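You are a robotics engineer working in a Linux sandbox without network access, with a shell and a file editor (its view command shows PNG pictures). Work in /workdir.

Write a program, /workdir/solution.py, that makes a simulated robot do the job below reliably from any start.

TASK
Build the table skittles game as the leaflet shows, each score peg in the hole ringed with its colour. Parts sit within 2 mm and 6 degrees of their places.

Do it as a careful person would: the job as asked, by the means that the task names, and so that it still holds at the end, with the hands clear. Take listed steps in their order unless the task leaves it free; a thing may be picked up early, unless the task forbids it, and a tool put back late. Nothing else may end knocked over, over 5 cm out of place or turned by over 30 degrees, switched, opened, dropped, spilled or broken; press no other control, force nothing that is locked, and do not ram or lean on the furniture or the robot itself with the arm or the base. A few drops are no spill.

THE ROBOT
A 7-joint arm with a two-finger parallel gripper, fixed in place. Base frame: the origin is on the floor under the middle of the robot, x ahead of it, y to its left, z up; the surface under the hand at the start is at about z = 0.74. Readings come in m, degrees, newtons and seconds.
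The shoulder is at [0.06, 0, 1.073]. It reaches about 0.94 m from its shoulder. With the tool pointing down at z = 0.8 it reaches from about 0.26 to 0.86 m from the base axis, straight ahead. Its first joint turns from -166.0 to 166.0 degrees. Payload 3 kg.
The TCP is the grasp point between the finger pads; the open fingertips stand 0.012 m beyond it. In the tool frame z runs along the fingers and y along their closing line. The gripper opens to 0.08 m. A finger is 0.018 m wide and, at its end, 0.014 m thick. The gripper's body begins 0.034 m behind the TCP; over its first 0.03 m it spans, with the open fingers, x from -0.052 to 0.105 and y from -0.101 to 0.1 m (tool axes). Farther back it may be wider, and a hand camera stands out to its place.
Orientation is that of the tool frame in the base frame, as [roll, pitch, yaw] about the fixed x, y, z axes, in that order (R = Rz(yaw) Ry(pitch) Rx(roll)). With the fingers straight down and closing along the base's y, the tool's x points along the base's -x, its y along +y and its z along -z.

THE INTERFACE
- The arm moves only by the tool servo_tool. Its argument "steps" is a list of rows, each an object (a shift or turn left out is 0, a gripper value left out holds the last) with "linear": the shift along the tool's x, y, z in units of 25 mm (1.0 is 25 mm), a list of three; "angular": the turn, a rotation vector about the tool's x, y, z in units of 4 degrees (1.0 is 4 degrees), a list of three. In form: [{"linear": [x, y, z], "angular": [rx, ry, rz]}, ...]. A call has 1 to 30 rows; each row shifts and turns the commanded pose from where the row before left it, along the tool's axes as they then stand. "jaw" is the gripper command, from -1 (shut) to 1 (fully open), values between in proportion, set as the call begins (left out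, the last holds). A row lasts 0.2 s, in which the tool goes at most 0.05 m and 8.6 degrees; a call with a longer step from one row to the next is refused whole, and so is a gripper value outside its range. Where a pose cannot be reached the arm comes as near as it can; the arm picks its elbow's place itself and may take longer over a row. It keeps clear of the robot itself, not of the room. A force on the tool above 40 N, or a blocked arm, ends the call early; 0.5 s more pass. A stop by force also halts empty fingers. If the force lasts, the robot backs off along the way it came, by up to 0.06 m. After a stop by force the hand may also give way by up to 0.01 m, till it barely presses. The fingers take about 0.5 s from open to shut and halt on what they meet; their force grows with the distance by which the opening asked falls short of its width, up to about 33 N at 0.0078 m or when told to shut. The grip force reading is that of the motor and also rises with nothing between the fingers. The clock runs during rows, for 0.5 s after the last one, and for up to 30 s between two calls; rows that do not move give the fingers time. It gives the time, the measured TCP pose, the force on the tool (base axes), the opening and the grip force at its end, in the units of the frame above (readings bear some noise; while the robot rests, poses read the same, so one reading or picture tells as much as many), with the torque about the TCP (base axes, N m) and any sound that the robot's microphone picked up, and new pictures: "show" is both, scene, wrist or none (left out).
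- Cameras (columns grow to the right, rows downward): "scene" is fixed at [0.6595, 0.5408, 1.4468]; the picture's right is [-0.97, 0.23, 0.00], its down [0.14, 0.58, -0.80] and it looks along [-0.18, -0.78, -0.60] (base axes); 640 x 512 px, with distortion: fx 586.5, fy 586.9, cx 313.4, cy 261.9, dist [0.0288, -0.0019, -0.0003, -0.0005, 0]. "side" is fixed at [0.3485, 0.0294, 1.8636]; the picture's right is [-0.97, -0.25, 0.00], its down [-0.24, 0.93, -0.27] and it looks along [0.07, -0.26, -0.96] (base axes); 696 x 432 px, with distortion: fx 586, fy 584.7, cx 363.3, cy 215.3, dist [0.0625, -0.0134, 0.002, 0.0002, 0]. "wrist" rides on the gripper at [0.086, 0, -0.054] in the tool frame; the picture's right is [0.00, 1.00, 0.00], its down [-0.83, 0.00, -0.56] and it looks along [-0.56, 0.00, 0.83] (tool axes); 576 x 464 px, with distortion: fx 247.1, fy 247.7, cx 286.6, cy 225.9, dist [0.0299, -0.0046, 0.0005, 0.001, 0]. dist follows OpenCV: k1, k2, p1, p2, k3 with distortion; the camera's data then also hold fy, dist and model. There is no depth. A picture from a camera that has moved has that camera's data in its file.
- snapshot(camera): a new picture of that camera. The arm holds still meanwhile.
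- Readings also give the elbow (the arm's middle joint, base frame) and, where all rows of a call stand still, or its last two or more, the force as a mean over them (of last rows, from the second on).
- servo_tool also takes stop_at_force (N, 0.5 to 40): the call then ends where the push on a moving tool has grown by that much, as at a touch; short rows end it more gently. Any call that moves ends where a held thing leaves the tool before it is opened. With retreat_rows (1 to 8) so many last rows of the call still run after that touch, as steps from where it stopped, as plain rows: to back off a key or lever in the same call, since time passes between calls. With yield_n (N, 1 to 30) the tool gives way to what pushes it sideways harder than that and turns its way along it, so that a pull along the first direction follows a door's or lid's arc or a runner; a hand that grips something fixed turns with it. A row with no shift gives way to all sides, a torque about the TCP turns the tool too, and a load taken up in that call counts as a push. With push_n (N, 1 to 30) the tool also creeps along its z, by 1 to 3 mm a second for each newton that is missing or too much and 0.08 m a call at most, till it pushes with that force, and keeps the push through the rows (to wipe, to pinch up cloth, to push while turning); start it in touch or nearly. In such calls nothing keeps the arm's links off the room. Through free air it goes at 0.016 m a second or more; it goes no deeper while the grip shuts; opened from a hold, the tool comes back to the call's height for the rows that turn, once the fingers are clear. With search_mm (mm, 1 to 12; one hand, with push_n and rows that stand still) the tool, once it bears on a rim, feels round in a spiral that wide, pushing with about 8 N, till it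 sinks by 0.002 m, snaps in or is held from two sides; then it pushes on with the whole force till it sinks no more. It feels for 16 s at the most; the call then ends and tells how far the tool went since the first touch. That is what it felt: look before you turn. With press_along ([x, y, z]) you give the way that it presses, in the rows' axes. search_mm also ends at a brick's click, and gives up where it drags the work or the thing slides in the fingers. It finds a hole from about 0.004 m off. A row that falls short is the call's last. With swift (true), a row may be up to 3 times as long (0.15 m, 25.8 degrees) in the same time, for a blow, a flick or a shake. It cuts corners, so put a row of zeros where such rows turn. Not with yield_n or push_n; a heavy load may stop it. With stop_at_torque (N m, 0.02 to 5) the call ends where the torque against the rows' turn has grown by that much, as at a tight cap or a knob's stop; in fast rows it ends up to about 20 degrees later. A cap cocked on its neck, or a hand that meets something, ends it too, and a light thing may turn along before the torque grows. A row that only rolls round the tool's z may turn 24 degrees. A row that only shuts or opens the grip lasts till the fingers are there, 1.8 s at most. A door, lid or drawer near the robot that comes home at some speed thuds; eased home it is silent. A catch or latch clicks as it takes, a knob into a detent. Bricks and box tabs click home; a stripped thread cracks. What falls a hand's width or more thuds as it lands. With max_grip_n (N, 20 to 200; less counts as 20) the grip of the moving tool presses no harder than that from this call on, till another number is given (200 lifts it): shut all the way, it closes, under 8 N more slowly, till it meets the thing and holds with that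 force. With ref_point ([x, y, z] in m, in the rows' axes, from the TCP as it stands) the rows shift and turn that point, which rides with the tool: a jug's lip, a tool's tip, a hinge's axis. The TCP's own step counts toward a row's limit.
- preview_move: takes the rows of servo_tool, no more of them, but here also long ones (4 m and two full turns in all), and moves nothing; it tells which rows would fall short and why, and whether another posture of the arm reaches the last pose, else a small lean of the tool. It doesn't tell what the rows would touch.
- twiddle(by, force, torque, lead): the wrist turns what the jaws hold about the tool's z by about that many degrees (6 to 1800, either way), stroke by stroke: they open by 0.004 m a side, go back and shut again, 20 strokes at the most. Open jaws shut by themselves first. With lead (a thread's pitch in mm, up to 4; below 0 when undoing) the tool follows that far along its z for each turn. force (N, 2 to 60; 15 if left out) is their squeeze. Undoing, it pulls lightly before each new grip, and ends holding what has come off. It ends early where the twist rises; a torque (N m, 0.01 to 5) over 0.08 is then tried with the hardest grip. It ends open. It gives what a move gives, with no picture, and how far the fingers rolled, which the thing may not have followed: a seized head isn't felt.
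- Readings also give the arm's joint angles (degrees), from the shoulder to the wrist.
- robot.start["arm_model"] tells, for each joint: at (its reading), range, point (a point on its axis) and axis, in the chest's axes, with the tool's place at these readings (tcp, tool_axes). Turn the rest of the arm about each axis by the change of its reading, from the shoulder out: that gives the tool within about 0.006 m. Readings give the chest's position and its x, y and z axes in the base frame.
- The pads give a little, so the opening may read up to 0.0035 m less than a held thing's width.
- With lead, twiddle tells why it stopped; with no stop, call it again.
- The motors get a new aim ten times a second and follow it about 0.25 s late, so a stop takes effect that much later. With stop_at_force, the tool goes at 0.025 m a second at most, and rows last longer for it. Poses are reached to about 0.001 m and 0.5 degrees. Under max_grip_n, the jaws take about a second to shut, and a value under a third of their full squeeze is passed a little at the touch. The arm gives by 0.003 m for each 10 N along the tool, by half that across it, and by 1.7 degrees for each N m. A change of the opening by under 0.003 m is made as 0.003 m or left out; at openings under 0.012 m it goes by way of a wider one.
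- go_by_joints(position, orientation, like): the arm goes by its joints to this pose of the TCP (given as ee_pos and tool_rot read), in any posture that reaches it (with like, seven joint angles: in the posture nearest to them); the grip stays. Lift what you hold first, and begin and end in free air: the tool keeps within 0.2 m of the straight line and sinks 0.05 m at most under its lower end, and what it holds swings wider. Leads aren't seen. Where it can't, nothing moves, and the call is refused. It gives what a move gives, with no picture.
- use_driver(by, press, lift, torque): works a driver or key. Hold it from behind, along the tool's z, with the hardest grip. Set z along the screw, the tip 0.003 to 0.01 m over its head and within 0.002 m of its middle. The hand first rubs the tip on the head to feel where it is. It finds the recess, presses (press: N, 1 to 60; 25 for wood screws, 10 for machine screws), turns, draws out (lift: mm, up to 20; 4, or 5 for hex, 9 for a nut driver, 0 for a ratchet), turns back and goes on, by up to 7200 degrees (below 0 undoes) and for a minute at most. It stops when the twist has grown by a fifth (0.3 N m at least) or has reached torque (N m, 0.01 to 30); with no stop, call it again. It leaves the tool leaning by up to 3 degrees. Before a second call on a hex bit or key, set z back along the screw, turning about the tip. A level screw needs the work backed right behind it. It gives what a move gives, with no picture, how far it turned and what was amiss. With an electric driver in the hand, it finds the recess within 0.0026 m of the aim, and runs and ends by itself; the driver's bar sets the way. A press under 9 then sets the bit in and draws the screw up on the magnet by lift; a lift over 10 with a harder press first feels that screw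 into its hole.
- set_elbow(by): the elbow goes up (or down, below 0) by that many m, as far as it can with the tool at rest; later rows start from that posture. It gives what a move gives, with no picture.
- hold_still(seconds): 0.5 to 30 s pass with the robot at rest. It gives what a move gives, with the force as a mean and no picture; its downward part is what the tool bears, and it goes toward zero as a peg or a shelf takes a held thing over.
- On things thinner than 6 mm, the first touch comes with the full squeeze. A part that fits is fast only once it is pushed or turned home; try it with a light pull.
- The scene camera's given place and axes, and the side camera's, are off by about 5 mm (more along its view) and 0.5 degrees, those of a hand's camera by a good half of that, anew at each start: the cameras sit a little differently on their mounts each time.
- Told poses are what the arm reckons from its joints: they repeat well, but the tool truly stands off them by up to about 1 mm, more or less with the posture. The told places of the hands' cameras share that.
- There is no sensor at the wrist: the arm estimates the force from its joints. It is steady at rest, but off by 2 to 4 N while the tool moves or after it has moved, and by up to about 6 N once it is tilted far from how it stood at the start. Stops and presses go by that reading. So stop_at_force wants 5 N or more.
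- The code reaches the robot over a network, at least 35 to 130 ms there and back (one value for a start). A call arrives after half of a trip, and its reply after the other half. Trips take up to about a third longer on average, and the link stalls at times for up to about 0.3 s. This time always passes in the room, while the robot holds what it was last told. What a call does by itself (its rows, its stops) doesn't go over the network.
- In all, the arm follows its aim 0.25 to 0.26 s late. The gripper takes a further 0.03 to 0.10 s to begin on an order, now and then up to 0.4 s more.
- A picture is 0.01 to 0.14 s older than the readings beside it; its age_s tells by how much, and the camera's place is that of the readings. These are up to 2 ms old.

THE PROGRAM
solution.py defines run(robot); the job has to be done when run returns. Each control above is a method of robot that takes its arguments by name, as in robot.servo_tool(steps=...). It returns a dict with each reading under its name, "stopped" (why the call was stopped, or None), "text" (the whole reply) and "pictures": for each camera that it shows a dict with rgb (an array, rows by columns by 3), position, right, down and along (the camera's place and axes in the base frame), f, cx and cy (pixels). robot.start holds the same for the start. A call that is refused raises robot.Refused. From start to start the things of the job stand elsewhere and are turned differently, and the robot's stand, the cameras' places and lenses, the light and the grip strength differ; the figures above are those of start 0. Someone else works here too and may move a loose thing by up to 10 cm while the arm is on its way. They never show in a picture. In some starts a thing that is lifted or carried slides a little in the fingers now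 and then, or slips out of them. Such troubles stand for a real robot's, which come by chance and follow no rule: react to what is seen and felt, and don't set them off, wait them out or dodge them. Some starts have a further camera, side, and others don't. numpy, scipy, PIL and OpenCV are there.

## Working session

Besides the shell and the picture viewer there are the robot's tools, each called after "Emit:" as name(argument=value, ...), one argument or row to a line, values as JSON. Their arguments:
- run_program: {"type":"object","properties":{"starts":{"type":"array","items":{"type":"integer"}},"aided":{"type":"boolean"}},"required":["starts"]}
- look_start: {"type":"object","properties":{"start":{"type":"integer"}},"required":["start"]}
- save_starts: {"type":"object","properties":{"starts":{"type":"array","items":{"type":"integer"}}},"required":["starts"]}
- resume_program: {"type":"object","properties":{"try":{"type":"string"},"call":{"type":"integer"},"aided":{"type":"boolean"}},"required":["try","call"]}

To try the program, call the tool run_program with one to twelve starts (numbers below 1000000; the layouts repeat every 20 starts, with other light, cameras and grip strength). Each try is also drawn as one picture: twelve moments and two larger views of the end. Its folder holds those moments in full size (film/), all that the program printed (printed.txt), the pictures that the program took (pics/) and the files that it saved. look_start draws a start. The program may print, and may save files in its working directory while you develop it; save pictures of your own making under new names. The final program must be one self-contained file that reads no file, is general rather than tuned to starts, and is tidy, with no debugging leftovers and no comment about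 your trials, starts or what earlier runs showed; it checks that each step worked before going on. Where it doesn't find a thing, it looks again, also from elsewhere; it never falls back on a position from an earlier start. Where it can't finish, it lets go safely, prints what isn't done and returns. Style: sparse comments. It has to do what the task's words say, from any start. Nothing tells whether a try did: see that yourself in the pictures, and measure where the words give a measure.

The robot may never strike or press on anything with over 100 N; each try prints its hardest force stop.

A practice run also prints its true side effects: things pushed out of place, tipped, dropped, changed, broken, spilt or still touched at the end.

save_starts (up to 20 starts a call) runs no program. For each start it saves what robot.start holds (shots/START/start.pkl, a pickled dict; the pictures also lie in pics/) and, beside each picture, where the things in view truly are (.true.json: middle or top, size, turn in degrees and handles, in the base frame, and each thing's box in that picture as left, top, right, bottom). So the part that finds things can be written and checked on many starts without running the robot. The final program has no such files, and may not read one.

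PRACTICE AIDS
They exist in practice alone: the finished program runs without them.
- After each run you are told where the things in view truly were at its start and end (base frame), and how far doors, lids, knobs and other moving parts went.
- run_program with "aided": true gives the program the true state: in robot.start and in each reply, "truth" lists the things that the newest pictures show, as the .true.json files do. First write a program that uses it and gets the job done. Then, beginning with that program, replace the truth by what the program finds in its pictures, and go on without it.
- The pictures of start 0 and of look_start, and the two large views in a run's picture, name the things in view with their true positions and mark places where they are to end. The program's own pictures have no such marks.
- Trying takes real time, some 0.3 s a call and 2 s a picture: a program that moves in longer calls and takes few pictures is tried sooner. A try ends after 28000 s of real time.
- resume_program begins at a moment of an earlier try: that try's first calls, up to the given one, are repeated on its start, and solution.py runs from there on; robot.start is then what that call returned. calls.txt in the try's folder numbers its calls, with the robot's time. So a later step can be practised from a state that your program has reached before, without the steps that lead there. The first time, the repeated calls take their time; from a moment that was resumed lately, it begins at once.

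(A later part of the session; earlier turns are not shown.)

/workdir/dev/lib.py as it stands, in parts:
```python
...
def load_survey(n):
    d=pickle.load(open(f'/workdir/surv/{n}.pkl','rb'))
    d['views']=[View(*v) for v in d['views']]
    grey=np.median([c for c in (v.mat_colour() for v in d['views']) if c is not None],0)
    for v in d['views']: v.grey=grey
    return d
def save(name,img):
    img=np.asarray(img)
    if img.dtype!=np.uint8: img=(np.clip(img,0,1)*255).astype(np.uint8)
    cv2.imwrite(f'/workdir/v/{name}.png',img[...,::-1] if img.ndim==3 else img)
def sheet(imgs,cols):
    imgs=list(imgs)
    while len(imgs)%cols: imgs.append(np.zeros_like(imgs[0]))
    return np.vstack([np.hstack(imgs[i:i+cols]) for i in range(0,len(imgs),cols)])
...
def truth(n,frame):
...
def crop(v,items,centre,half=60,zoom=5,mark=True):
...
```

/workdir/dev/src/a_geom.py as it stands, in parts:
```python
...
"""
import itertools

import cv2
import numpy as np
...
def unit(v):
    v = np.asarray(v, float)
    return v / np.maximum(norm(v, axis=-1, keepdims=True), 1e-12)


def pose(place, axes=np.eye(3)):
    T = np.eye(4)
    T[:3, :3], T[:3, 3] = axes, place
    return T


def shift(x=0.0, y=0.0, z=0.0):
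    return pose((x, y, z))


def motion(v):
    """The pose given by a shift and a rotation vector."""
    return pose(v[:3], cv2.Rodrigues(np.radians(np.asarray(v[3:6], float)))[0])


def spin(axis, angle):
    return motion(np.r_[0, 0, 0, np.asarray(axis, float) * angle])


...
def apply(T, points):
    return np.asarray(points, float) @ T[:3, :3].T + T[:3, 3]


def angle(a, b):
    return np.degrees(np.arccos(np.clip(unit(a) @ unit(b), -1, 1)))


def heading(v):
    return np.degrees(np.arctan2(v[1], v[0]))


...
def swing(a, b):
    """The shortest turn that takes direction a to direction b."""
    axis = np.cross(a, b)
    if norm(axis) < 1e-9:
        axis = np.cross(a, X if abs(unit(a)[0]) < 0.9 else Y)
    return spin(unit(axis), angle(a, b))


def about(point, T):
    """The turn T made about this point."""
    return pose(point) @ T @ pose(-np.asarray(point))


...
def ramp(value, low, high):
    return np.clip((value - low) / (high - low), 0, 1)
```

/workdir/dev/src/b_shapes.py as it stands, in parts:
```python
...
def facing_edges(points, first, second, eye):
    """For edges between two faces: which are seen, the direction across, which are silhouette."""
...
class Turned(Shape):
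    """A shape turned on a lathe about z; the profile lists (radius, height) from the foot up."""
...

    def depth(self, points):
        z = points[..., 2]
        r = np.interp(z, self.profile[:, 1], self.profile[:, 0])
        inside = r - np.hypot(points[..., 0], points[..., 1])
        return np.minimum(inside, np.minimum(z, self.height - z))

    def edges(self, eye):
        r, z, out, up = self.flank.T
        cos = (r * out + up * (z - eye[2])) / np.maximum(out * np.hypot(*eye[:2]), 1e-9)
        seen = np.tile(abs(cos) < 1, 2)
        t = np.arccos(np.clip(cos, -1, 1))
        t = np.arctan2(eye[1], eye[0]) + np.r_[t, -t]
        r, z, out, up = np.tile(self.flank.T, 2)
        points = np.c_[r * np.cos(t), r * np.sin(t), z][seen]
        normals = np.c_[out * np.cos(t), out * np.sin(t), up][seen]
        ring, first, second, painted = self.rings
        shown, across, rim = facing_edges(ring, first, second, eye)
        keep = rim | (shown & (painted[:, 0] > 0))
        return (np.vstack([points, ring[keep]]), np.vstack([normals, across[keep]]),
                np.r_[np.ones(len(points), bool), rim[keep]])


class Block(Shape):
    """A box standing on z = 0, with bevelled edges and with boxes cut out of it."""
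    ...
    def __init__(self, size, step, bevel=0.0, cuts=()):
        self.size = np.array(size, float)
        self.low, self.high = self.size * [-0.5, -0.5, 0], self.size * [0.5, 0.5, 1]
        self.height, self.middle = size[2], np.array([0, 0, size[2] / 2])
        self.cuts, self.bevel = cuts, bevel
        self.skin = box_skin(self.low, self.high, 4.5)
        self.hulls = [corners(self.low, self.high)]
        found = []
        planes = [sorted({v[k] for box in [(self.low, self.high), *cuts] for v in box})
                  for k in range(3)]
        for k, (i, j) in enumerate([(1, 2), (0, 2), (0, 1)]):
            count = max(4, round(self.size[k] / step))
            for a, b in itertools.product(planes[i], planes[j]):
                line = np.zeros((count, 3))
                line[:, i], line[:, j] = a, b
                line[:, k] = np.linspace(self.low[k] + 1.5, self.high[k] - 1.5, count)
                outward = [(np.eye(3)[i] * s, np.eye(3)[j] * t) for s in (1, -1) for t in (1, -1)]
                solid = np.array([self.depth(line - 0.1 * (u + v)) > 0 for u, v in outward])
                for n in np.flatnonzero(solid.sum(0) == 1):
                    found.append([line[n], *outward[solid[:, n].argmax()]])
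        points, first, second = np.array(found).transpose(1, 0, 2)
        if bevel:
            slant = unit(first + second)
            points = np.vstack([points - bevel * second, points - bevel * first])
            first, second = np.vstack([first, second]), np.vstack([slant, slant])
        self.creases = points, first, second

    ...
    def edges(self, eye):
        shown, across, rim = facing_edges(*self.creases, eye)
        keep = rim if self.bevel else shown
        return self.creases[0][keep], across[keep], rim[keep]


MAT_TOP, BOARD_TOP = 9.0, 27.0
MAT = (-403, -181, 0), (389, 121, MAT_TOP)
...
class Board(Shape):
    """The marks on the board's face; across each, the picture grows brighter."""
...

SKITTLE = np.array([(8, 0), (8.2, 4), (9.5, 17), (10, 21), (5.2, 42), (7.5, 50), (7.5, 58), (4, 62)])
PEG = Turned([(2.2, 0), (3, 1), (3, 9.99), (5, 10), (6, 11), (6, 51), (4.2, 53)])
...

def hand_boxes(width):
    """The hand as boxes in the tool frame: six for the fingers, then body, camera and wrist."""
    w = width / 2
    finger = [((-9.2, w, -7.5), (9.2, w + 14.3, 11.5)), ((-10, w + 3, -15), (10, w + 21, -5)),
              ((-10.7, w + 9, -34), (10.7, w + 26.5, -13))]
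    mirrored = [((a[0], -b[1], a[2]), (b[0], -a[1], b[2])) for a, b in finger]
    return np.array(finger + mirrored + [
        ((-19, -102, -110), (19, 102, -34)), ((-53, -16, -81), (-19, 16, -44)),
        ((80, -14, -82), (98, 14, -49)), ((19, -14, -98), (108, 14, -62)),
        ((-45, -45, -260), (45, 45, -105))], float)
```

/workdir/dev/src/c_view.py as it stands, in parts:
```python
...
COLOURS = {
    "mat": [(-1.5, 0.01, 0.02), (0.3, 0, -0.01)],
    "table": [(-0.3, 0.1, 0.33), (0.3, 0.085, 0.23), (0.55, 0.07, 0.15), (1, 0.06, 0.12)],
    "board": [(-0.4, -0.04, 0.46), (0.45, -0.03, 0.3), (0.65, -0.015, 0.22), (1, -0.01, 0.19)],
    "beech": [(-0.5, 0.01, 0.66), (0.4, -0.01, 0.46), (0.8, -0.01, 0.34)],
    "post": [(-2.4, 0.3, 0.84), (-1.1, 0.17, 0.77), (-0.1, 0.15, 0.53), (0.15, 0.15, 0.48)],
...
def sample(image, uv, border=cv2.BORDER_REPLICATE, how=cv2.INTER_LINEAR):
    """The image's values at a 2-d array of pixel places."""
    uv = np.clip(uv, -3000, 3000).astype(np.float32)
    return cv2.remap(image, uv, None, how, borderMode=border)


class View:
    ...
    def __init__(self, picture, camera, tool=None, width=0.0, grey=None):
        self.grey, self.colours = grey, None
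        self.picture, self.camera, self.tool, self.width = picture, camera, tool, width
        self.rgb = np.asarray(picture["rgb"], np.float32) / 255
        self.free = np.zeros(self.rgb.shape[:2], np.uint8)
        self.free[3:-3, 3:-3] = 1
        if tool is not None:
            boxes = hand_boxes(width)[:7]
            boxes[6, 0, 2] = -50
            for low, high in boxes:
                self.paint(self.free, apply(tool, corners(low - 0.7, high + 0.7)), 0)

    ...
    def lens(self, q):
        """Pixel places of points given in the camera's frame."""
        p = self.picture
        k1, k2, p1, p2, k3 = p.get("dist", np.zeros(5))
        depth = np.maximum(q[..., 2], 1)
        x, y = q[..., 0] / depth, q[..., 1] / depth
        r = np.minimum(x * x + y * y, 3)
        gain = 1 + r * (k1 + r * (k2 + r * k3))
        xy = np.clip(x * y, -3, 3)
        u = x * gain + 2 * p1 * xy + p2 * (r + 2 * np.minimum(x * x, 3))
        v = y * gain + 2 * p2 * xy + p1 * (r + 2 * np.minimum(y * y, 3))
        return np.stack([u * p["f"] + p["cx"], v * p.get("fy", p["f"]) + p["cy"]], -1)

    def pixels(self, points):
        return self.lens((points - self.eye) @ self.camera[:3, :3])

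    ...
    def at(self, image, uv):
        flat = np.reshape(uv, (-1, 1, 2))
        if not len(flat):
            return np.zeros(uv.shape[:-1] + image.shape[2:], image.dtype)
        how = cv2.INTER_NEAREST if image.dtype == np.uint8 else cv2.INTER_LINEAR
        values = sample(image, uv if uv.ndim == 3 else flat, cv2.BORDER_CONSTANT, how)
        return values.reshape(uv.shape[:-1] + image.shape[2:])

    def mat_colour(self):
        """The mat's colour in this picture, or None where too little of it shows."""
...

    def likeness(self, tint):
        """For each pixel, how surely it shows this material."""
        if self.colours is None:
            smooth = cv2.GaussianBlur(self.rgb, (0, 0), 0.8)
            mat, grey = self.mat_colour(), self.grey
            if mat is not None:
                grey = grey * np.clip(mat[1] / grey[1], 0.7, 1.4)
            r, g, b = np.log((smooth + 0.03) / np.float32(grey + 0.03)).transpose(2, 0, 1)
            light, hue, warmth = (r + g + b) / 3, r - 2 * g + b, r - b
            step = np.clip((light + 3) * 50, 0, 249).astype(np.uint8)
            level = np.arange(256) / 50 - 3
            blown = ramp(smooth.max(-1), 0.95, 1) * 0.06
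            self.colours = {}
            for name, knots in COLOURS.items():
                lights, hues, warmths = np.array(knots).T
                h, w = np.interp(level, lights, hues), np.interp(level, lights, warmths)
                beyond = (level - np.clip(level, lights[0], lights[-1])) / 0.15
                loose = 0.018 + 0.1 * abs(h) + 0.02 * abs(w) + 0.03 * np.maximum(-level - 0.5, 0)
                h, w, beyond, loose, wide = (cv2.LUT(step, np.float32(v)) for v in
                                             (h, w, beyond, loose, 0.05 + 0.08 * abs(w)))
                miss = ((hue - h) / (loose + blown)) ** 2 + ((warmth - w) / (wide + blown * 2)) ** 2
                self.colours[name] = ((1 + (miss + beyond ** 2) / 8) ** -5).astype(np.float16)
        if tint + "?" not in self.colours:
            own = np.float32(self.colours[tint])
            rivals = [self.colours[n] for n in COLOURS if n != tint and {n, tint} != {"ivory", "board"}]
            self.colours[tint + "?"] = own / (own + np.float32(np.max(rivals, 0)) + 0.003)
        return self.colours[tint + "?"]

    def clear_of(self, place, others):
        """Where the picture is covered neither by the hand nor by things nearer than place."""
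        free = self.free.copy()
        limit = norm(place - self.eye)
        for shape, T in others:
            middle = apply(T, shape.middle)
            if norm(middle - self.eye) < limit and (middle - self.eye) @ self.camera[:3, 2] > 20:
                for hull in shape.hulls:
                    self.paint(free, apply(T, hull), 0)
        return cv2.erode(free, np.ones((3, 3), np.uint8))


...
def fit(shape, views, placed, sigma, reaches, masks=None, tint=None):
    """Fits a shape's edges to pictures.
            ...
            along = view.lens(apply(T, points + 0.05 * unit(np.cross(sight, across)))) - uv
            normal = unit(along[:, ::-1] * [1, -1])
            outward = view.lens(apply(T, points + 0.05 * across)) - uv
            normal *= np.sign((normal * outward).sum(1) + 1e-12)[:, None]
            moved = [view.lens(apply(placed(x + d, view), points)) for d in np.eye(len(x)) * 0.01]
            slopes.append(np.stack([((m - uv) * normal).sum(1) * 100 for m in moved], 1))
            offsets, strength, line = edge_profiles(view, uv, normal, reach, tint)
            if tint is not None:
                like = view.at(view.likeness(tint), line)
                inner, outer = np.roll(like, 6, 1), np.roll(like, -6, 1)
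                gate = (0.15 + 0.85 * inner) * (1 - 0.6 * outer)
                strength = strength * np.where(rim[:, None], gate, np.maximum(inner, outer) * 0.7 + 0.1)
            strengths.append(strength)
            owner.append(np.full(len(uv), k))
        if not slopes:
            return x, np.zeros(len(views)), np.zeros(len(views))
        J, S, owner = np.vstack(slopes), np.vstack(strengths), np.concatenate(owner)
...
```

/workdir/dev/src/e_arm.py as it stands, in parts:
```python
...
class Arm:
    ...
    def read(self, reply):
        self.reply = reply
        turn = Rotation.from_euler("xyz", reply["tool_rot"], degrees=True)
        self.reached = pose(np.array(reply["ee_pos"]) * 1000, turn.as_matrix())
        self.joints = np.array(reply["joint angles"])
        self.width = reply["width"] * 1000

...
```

View /workdir/v/s.png

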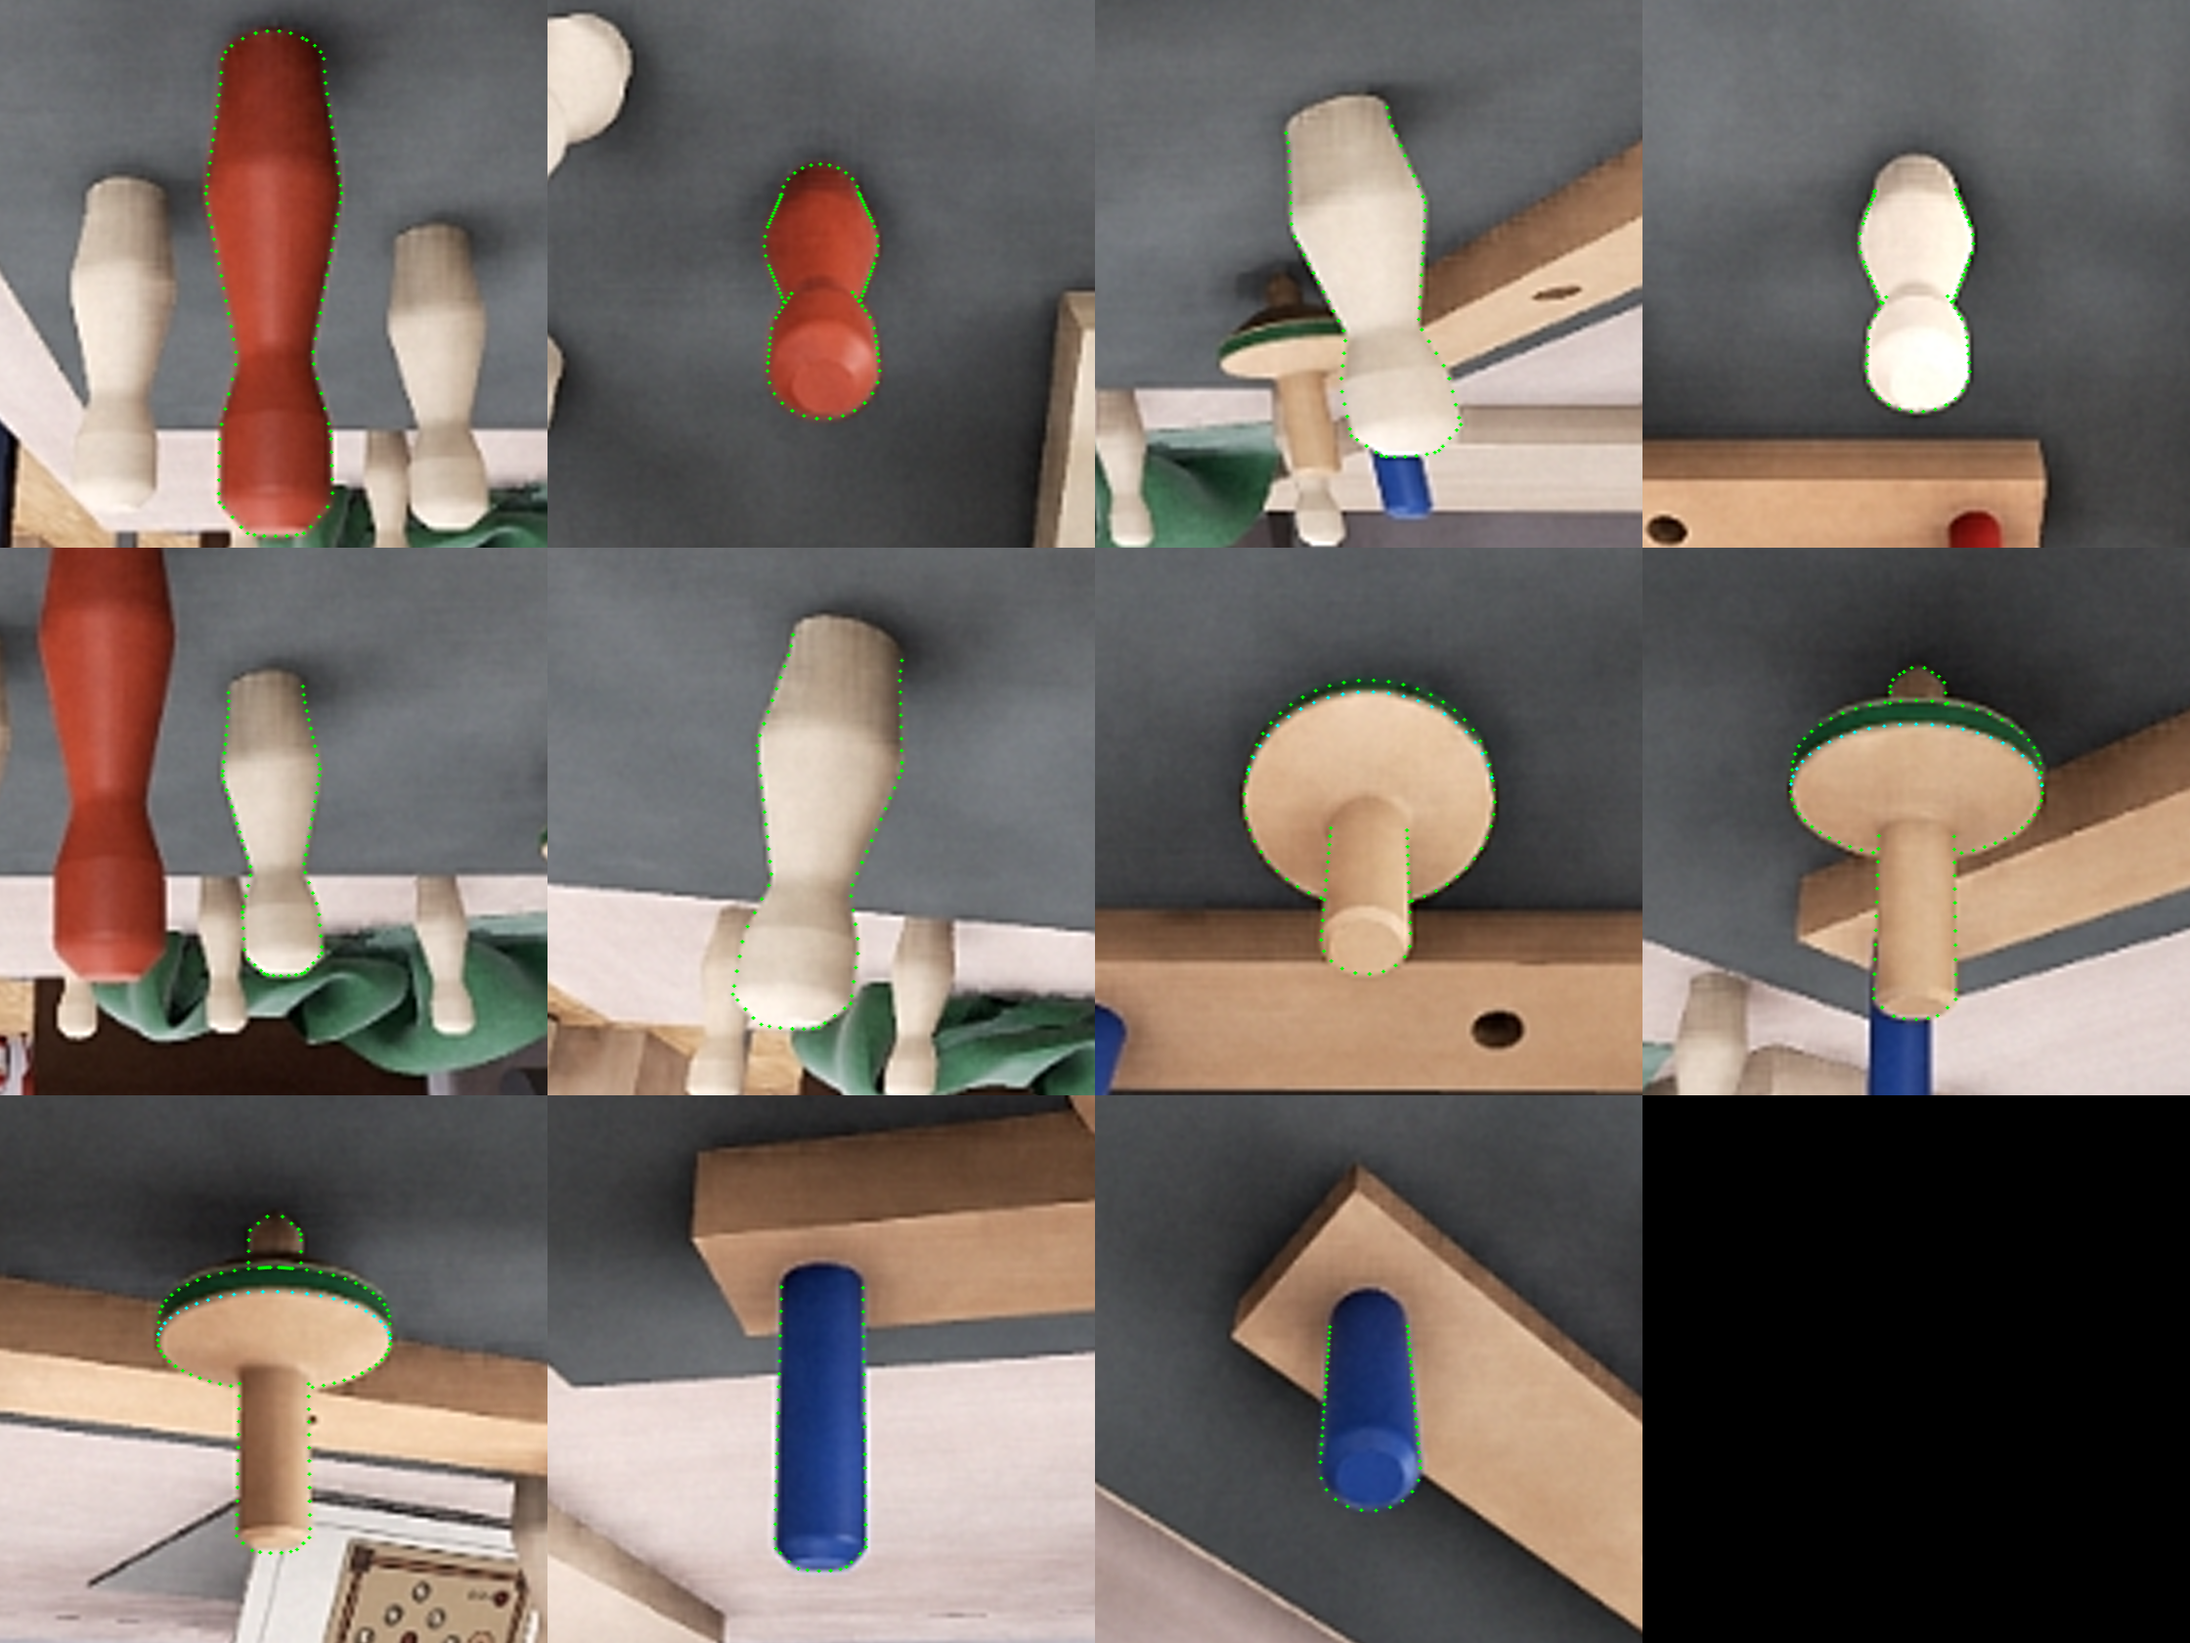

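```bash
cd /workdir && python3 - <<'EOF'
p='dev/src/b_shapes.py';s=open(p).read()
a=s.index('    def depth(self, points):\n        def into');b=s.index('    def edges(self, eye):\n        shown, across, rim = facing_edges(*self.creases')
s=s[:a]+'''    def depth(self, points):
        def into(low, high, bevel=0):
            d = np.minimum(points - low, high - points)
            x, y, z = d[..., 0], d[..., 1], d[..., 2]
            inside = np.minimum(np.minimum(x, y), z)
            if bevel:
                corner = np.minimum(np.minimum(x + y, y + z), x + z)
                inside = np.minimum(inside, (corner - bevel) / 2 ** 0.5)
            return inside
        inside = into(self.low, self.high, self.bevel)
        for low, high in self.cuts:
            inside = np.minimum(inside, -into(np.array(low), np.array(high)))
        return inside

'''+s[b:]
s=s.replace("self.cuts, self.bevel = cuts, bevel","self.cuts, self.bevel = cuts, 0")
s=s.replace("        self.creases = points, first, second","        self.creases, self.bevel = (points, first, second), bevel")
a=s.index('SKITTLE = ');b=s.index('def hand_boxes')
s=s[:a]+'''def skittle(height):
    return Turned([(7.5, 0), (8, 0.6), (8, 4), (10, 0.33 * height), (5.2, 0.67 * height),
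                   (7.5, 0.81 * height), (7.5, height - 3.8), (4, height)])


PEG = Turned([(2.2, 0), (3, 1), (3, 9.99), (6, 10), (6, 49), (4, 51)])
TOP = Turned([(0.6, 0), (4, 3.7), (4, 11.5), (17, 18.7), (17, 22.5), (5, 27.5), (5, 50.9), (3.6, 52.3)],
             bands=(22.5,))
POST = Block((22, 22, 48), 2.5, cuts=[((5, -4.2, 10), (12, 4.2, 49)), ((-4.2, 5, 10), (4.2, 12, 49))])
BOARD = Board()

# Each kind of part: how many, its shape, its material, and the tilts at which it can rest.
Kind = namedtuple("Kind", "count shape tint rests")
KINDS = {
    "long rail": Kind(2, Block((199, 8, 28), 3.5, bevel=0.8), "rail", (0, 90)),
    "short rail": Kind(2, Block((149, 8, 28), 3.5, bevel=0.8), "rail", (0, 90)),
    "post": Kind(4, POST, "post", (0, 90)),
    "king": Kind(1, skittle(73.5), "king", (0, 93.2)),
    "skittle": Kind(8, skittle(62), "ivory", (0, 93.8)),
    "blue peg": Kind(1, PEG, "blue", (0, 90)),
    "red peg": Kind(1, PEG, "red", (0, 90)),
    "top": Kind(1, TOP, "beech", (0, 49, 113)),
}


def ground(x, y):
    """The height of what parts rest on."""
    on_mat = (x > MAT[0][0]) & (x < MAT[1][0]) & (y > MAT[0][1]) & (y < MAT[1][1])
    return np.where((abs(x) < BOARD.high[0]) & (abs(y) < BOARD.high[1]), BOARD_TOP, on_mat * MAT_TOP)


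def resting(shape, x, y, level, turn):
    """The pose of a shape turned so, with its middle over x, y and its lowest point at level."""
    T = turn @ pose(-shape.middle)
    return shift(x, y, level - apply(T, shape.skin)[:, 2].min()) @ T


'''+s[b:]
open(p,'w').write(s)
p='dev/src/a_geom.py';s=open(p).read()
s=s.replace("import itertools\n","import itertools\nfrom collections import namedtuple\n")
open(p,'w').write(s)
p='dev/src/c_view.py';s=open(p).read()
a=s.index('    def likeness');b=s.index('    def clear_of')
s=s[:a]+'''    def likeness(self, tint):
        """For each pixel, how surely it shows this material (0 to 255)."""
        if self.colours is None:
            smooth = cv2.GaussianBlur(self.rgb, (0, 0), 0.8)
            mat, grey = self.mat_colour(), self.grey
            if mat is not None:
                grey = grey * np.clip(mat[1] / grey[1], 0.7, 1.4)
            r, g, b = np.log((smooth + 0.03) / np.float32(grey + 0.03)).transpose(2, 0, 1)
            light, hue, warmth = (r + g + b) / 3, r - 2 * g + b, r - b
            step = np.clip((light + 3) * 50, 0, 255).astype(np.uint8)
            level = np.arange(256) / 50 - 3
            blown = ramp(np.maximum(smooth[..., 0], smooth[..., 2]), 0.95, 1) * 0.06
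            match = {}
            for name, knots in COLOURS.items():
                lights, hues, warmths = np.array(knots).T
                h, w = np.interp(level, lights, hues), np.interp(level, lights, warmths)
                beyond = (level - np.clip(level, lights[0], lights[-1])) / 0.15
                loose = 0.018 + 0.1 * abs(h) + 0.02 * abs(w) + 0.03 * np.maximum(-level - 0.5, 0)
                h, w, beyond, loose, wide = (cv2.LUT(step, np.float32(v)) for v in
                                             (h, w, beyond, loose, 0.05 + 0.08 * abs(w)))
                miss = ((hue - h) / (loose + blown)) ** 2 + ((warmth - w) / (wide + blown * 2)) ** 2
                match[name] = cv2.pow(1 + (miss + beyond ** 2) / 8, -5)
            self.colours = {}
            for name in {kind.tint for kind in KINDS.values()}:
                rivals = [m for n, m in match.items() if n != name and (name, n) != ("ivory", "board")]
                share = match[name] / (match[name] + np.max(rivals, 0) + 0.003)
                self.colours[name] = (share * 255).astype(np.uint8)
        return self.colours[tint]

'''+s[b:]
s=s.replace("like = view.at(view.likeness(tint), line)","like = view.at(view.likeness(tint), line) / 255")
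s=s.replace('''        return self.lens((points - self.eye) @ self.camera[:3, :3])''','''        camera = self.camera.astype(points.dtype) if points.dtype == np.float32 else self.camera
        return self.lens((points - camera[:3, 3]) @ camera[:3, :3])''')
s=s.replace('''k1, k2, p1, p2, k3 = p.get("dist", np.zeros(5))''','''k1, k2, p1, p2, k3 = map(float, p.get("dist", np.zeros(5)))''')
open(p,'w').write(s)
EOF
cat > dev/src/d_parts.py <<'EOF'


# ---------------------------------------------------------------- finding the parts

class Part:
    def __init__(self, name, T):
        self.name, self.pose = name, T
        _, self.shape, self.tint, self.rests = KINDS[name]
        self.quality, self.seat = 0.0, None

    @property
    def middle(self):
        return apply(self.pose, self.shape.middle)

    @property
    def skin(self):
        return apply(self.pose, self.shape.skin)

    @property
    def tilt(self):
        return angle(self.pose[:3, 2], Z)

    def overlaps(self, other):
        core = (self.shape.skin - self.shape.middle) * 0.8 + self.shape.middle
        inside = other.shape.depth(apply(inv(other.pose) @ self.pose, core)) > 0
        return inside.mean() > 0.1 or norm(self.middle - other.middle) < 8

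    def masks(self, views, others):
        return [v.clear_of(self.middle, [(p.shape, p.pose) for p in others if p is not self])
                for v in views]

    def cover(self, view, mask):
        """How much of the part's place shows its colour, and how much of that place is in view."""
        core = self.shape.skin[::3]
        core = core - unit((core - self.shape.middle) * [1, 1, 0.5]) * 2
        uv = view.pixels(apply(self.pose, core))
        seen = view.at(mask, uv) > 0
        return view.at(view.likeness(self.tint), uv)[seen].sum() / 255 / max(seen.sum(), 1), seen.mean()

    def best_views(self, views, count):
        """Near views that show the part from differing sides."""
        views = [v for v in views if (v.at(v.free, v.pixels(self.skin[::7])) > 0).mean() > 0.6]
        worth = np.array([1 / norm(v.eye - self.middle) for v in views])
        rays = np.array([unit(v.eye - self.middle) for v in views])
        chosen = []
        for _ in range(min(count, len(views))):
            k = worth.argmax()
            chosen.append(views[k])
            worth *= 0.5 + 0.5 * ramp(norm(rays - rays[k], axis=1), 0, 0.6)
            worth[k] = 0
        return chosen

    def refit(self, views, sigma, reaches, others=()):
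        """Fits the pose to the views; sigma is the prior spread along and about the bench axes."""
        T, middle, masks = self.pose, self.middle, self.masks(views, others)
        free = np.flatnonzero(sigma)

        def moved(x):
            return about(middle, motion(np.bincount(free, x, 6))) @ T

        x, met, count = fit(self.shape, views, lambda x, v: v.inverse @ moved(x),
                            np.array(sigma)[free], reaches, masks, self.tint)
        self.pose = moved(x)
        cover = np.array([self.cover(v, m)[0] for v, m in zip(views, masks)])
        self.quality = (met * cover) @ count / max(count.sum(), 40)
        return self.quality

    def settle(self):
        """Puts the part exactly into the resting pose that it is near, if there is one."""
        x, y, _ = self.middle
        if self.shape.round:
            rest = min(self.rests, key=lambda t: abs(t - self.tilt))
            turn = spin(Z, heading(self.pose[:3, 2]) + 90) @ spin(X, rest)
            miss = abs(rest - self.tilt)
        else:
            up = max(np.vstack([self.pose[:3, :3].T, -self.pose[:3, :3].T]), key=lambda a: a[2])
            turn, miss = swing(up, Z) @ pose((0, 0, 0), self.pose[:3, :3]), angle(up, Z)
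        if miss < 80 / np.ptp(self.shape.skin, axis=0).max() + 1:
            T = resting(self.shape, x, y, 0, turn)
            lift = self.middle[2] - apply(T, self.shape.middle)[2]
            level = min((0, MAT_TOP, BOARD_TOP), key=lambda z: abs(z - lift))
            self.pose = shift(z=level if abs(level - lift) < 1.5 else lift) @ T

    def find_grooves(self, views, others=()):
        """Turns a post's pose so that its grooves lie where the pictures are dark. Returns how surely."""
        u, h = (v.ravel() for v in np.meshgrid((-1.5, 0, 1.5), np.r_[2.5:9:2, 14:35:4, 39.5:46:2]))
        scores = np.zeros(len(POST_TURNS))
        dark = {}
        for view, mask in zip(views, self.masks(views, others)):
            light = np.log(view.rgb.mean(-1) + 0.03)
            for face, flip in itertools.product(range(4), (0, 1)):
                T = self.pose @ POST_TURNS[face + 4 * flip]
                for end, (mouth, beside) in enumerate(GROOVE_PROBES):
                    facing = unit(view.eye - apply(T, mouth[0])) @ T[:3, 2 * end]
                    uv = view.pixels(apply(T, np.stack([mouth, *beside])))
                    if facing > 0.25 and (view.at(mask, uv) > 0).mean() > 0.8:
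                        a, b, c = np.median(view.at(light, uv), axis=1)
                        weight = facing / norm(view.eye - self.middle) * 200
                        dark.setdefault((face + 4 * flip, end), []).append((min(b, c) - a, weight))
        depth = {k: np.average(np.array(v)[:, 0], weights=np.array(v)[:, 1]) for k, v in dark.items()}
        return depth


POST_TURNS = [about(POST.middle, spin(X, flip) @ spin(Z, yaw)) for flip in (0, 180)
              for yaw in (0, 90, 180, 270)]


def evidence(views, low, high, step):
    """For each material, how well all views agree on it at each point of a grid."""
    tints = sorted({kind.tint for kind in KINDS.values()})
    x, y = np.meshgrid(np.arange(low[0], high[0], step), np.arange(low[1], high[1], step))
    heights = np.arange(2.25, 104, 4.5)
    total = np.zeros((len(heights), *x.shape, 8), np.float32)
    for view in views:
        planes = [view.likeness(tint) * view.free for tint in tints] + [view.free * 255]
        planes = np.dstack(planes[:4]), np.dstack(planes[4:])
        for k, z in enumerate(heights):
            points = np.stack([x, y, np.full_like(x, z)], -1).astype(np.float32)
            uv = view.pixels(points)
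            nearness = 1 / (((points - np.float32(view.eye)) ** 2).sum(-1, keepdims=True) / 9e4 + 0.5)
            for half, image in enumerate(planes):
                total[k, ..., 4 * half:4 * half + 4] += sample(image, uv, cv2.BORDER_CONSTANT) * nearness
    share = ramp(total[..., :7] / (total[..., 7:] + 10), 0.3, 0.85) * ramp(total[..., 7:], 100, 300)
    return x, y, {tint: np.ascontiguousarray(share[..., k]) for k, tint in enumerate(tints)}


def likely_poses(name, x, y, volume, count):
    """The resting poses in which a kind's shape best fills the evidence, with none beside it."""
    _, shape, _, rests = KINDS[name]
    step, level = x[0, 1] - x[0, 0], ground(x, y)
    length = np.ptp(shape.skin, axis=0).max()
    ticks = np.arange(-int(length / 2 / step + 4), int(length / 2 / step + 4) + 1) * step
    grid = np.stack(np.meshgrid(np.arange(2.25, 74, 4.5), ticks, ticks, indexing="ij")[::-1], -1)
    best, turns = np.zeros(x.shape, np.float32), np.zeros(x.shape + (2,))
    for tilt in rests:
        span = (360 if tilt else 1) if shape.round else 90 if shape is POST and not tilt else 180
        for yaw in np.arange(0, span, 4 if length > 100 else 15):
            T = resting(shape, 0, 0, 0, spin(Z, yaw) @ spin(X, tilt))
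            depth = shape.depth(apply(inv(T), grid))
            inside = (depth > 0.5).astype(np.float32)
            beside = ((depth < -3.5) & (depth > -9) & inside.any((1, 2))[:, None, None])
            kernel = inside / inside.sum() - np.float32(beside) / np.float32(beside.sum())
            score = np.zeros_like(best)
            for base in np.unique(level):
                rows, columns = np.nonzero((level == base) & (volume[int(base / 4.5):].max(0) > 0.3))
                if len(rows):
                    box = tuple(slice(max(v.min() - len(ticks) // 2, 0), v.max() + len(ticks) // 2 + 1)
                                for v in (rows, columns))
                    here = sum(cv2.filter2D(layer[box], -1, k, borderType=cv2.BORDER_CONSTANT)
                               for layer, k in zip(volume[int(base / 4.5):], kernel) if k.any())
                    score[box] = np.where(level[box] == base, here, score[box])
            turns[score > best] = yaw, tilt
            best = np.maximum(best, score)
    rows, columns = np.nonzero((best == ndimage.maximum_filter(best, 7)) & (best > 0.12))
    peaks = sorted(zip(rows, columns), key=lambda p: -best[p])[:count]
    return [(resting(shape, x[p], y[p], level[p], spin(Z, turns[p][0]) @ spin(X, turns[p][1])), best[p])
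            for p in peaks]


def detect(views, wanted, low, high, known=()):
    """Finds up to the wanted number of each kind between low and high, apart from those known."""
    x, y, volumes = evidence(views, low, high, 3.0)
    found = []
    for name, count in wanted.items():
        choice = []
        for T, score in likely_poses(name, x, y, volumes[KINDS[name].tint], count * 2 + 4) if count else ():
            part = Part(name, T)
            if not any(map(part.overlaps, [*known, *found])):
                near = part.best_views(views, 5)
                part.refit(near, (5, 5, 2.5, 3, 3, 5), (5, 3, 2), [*known, *found])
                part.score = score
                choice.append(part)
        for part in sorted(choice, key=lambda p: -p.quality):
            part.taken = count and part.quality > 0.2 and not any(map(part.overlaps, [*known, *found]))
            if part.taken:
                found.append(part)
                count -= 1
        detect.log += choice
    return found
EOF
sed -i 's/        self.grey, self.colours = grey, None/        self.grey, self.colours, self.inverse = grey, None, inv(camera)/' dev/src/c_view.py
cat > dev/t_det.py <<'EOF'
exec(open('/workdir/dev/lib.py').read())
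for n in map(int,sys.argv[1:]):
    d=load_survey(n);detect.log=[];t=time.time()
    parts=detect(d['views'],{k:v.count for k,v in KINDS.items()},(-520,-225),(560,240))
    print('start',n,len(parts),'t %.1f'%(time.time()-t))
    tr=truth(n,d['frame'])
    for name in KINDS:
        s=''
        for p in sorted([p for p in detect.log if p.name==name],key=lambda p:-p.quality):
            e=min([norm(t['c']-p.middle) for t in tr if t['kind']==name]+[99])
            if p.taken: s+=' [%.2f %.2f t%d%s]'%(p.score,p.quality,p.tilt,' e%.1f'%e if e<30 else '')
            elif not any(map(p.overlaps,parts)): s+=' (%.2f %.2f @%d,%d)'%(p.score,p.quality,*p.middle[:2])
        print('  ',name,s)
EOF
python3 dev/t_det.py 0 9
```

```text
start 0 19 t 8.4
   long rail  [0.87 0.78 t1 e0.3] [0.94 0.76 t1 e0.5]
   short rail  [0.86 0.82 t0 e0.6] [0.83 0.79 t1 e0.9]
   post  [0.75 0.74 t0 e1.0] [0.76 0.68 t0 e0.2] [0.86 0.67 t0 e0.6] [0.79 0.65 t0 e0.6] (0.14 0.05 @547,-224)
   king  [0.83 0.87 t0 e0.5]
   skittle  [0.66 0.77 t0] [0.72 0.75 t0 e0.7] [0.77 0.74 t0 e0.6] [0.80 0.73 t0 e1.1] [0.70 0.71 t0 e0.9] [0.76 0.71 t0 e0.6] [0.59 0.66 t0 e0.7] [0.63 0.65 t0] (0.45 0.50 @152,188) (0.47 0.43 @195,182) (0.49 0.36 @462,166) (0.59 0.34 @-156,232) (0.55 0.31 @-131,230) (0.51 0.28 @461,207) (0.45 0.25 @536,147) (0.47 0.18 @463,229) (0.54 0.11 @485,230) (0.53 0.03 @550,207) (0.45 0.02 @549,230) (0.53 0.02 @529,231)
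   blue peg  [0.75 0.57 t0]
   red peg  [0.84 0.71 t0]
   top  (0.47 0.15 @316,43) (0.48 0.14 @207,45) (0.53 0.13 @281,11) (0.45 0.12 @-216,-81) (0.45 0.10 @-218,-43)
start 9 20 t 8.4
   long rail  [0.82 0.75 t1 e1.6] [0.93 0.62 t0 e1.5] (0.18 0.08 @-267,-124)
   short rail  [0.93 0.55 t82 e2.2] [0.78 0.53 t3 e2.5] (0.15 0.03 @-260,-127)
   post  [0.84 0.59 t88 e2.7] [0.82 0.58 t0 e2.5] [0.82 0.51 t0 e2.3] [0.86 0.46 t1 e2.2]
   king  [0.76 0.62 t0 e0.9]
   skittle  [0.59 0.60 t1] [0.57 0.57 t0 e2.2] [0.56 0.53 t0 e2.6] [0.58 0.48 t0] [0.53 0.44 t0 e1.8] [0.53 0.43 t0 e1.7] [0.45 0.42 t0 e2.5] [0.43 0.41 t0 e1.8] (0.40 0.39 @39,220) (0.52 0.33 @80,225) (0.42 0.32 @484,142) (0.44 0.27 @461,166) (0.46 0.21 @461,205) (0.44 0.18 @531,143) (0.45 0.15 @464,230) (0.53 0.14 @485,231) (0.42 0.08 @551,176) (0.47 0.05 @551,230) (0.52 0.05 @551,207) (0.53 0.04 @529,231)
   blue peg  [0.63 0.37 t2]
   red peg  [0.77 0.47 t0]
   top  [0.60 0.51 t0] (0.49 0.15 @308,47) (0.49 0.13 @206,45) (0.42 0.11 @-315,-38) (0.46 0.10 @-218,-45) (0.44 0.10 @-226,-80)
```

```bash
cd /workdir && cat > dev/t_det2.py <<'EOF'
exec(open('/workdir/dev/lib.py').read())
ims=[]
for n,names in ((0,['top']),(9,['post','short rail','skittle'])):
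    d=load_survey(n);detect.log=[]
    parts=detect(d['views'],{k:KINDS[k].count for k in names},(-520,-225),(560,240))
    tr=truth(n,d['frame'])
    for p in parts:
        e=[p.middle-t['c'] for t in tr if norm(t['c']-p.middle)<9]
        print(p.name,p.middle,e)
    for name in names:
        p=max([p for p in detect.log if p.name==name],key=lambda p:p.score)
        ims+=[crop(v,[(p.shape,p.pose)],p.middle,half=40,zoom=5) for v in p.best_views(d['views'],5)]
save('s',sheet(ims,5))
EOF
python3 dev/t_det2.py
```

```text
post [-435.22   74.68   10.22] [array([1.76, 1.97, 0.29])]
post [-368.43   15.26   33.11] [array([1.65, 1.48, 1.24])]
post [-218.52   98.74   32.23] [array([2.28, 0.39, 0.21])]
post [-246.86  -12.02   31.58] [array([ 2.1 , -0.55, -0.3 ])]
short rail [-244.28 -108.79   25.1 ] []
short rail [-415.68  -34.88    4.21] [array([0.68, 1.14, 1.41])]
skittle [164.02 121.1   40.69] []
skittle [ 330.13 -108.32   40.51] [array([ 1.37, -0.77,  1.61])]
skittle [260.39  21.05  40.49] [array([ 1.89, -0.99,  1.45])]
skittle [427.85  13.09  31.75] []
skittle [383.97  16.87  40.54] [array([ 0.99, -0.44,  1.47])]
skittle [383.36 -37.88  40.37] [array([ 0.68, -0.74,  1.38])]
skittle [336.45  21.57  40.75] [array([ 1.59, -1.04,  1.69])]
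skittle [ 190.06 -175.96   40.3 ] [array([0.79, 0.52, 1.53])]
```

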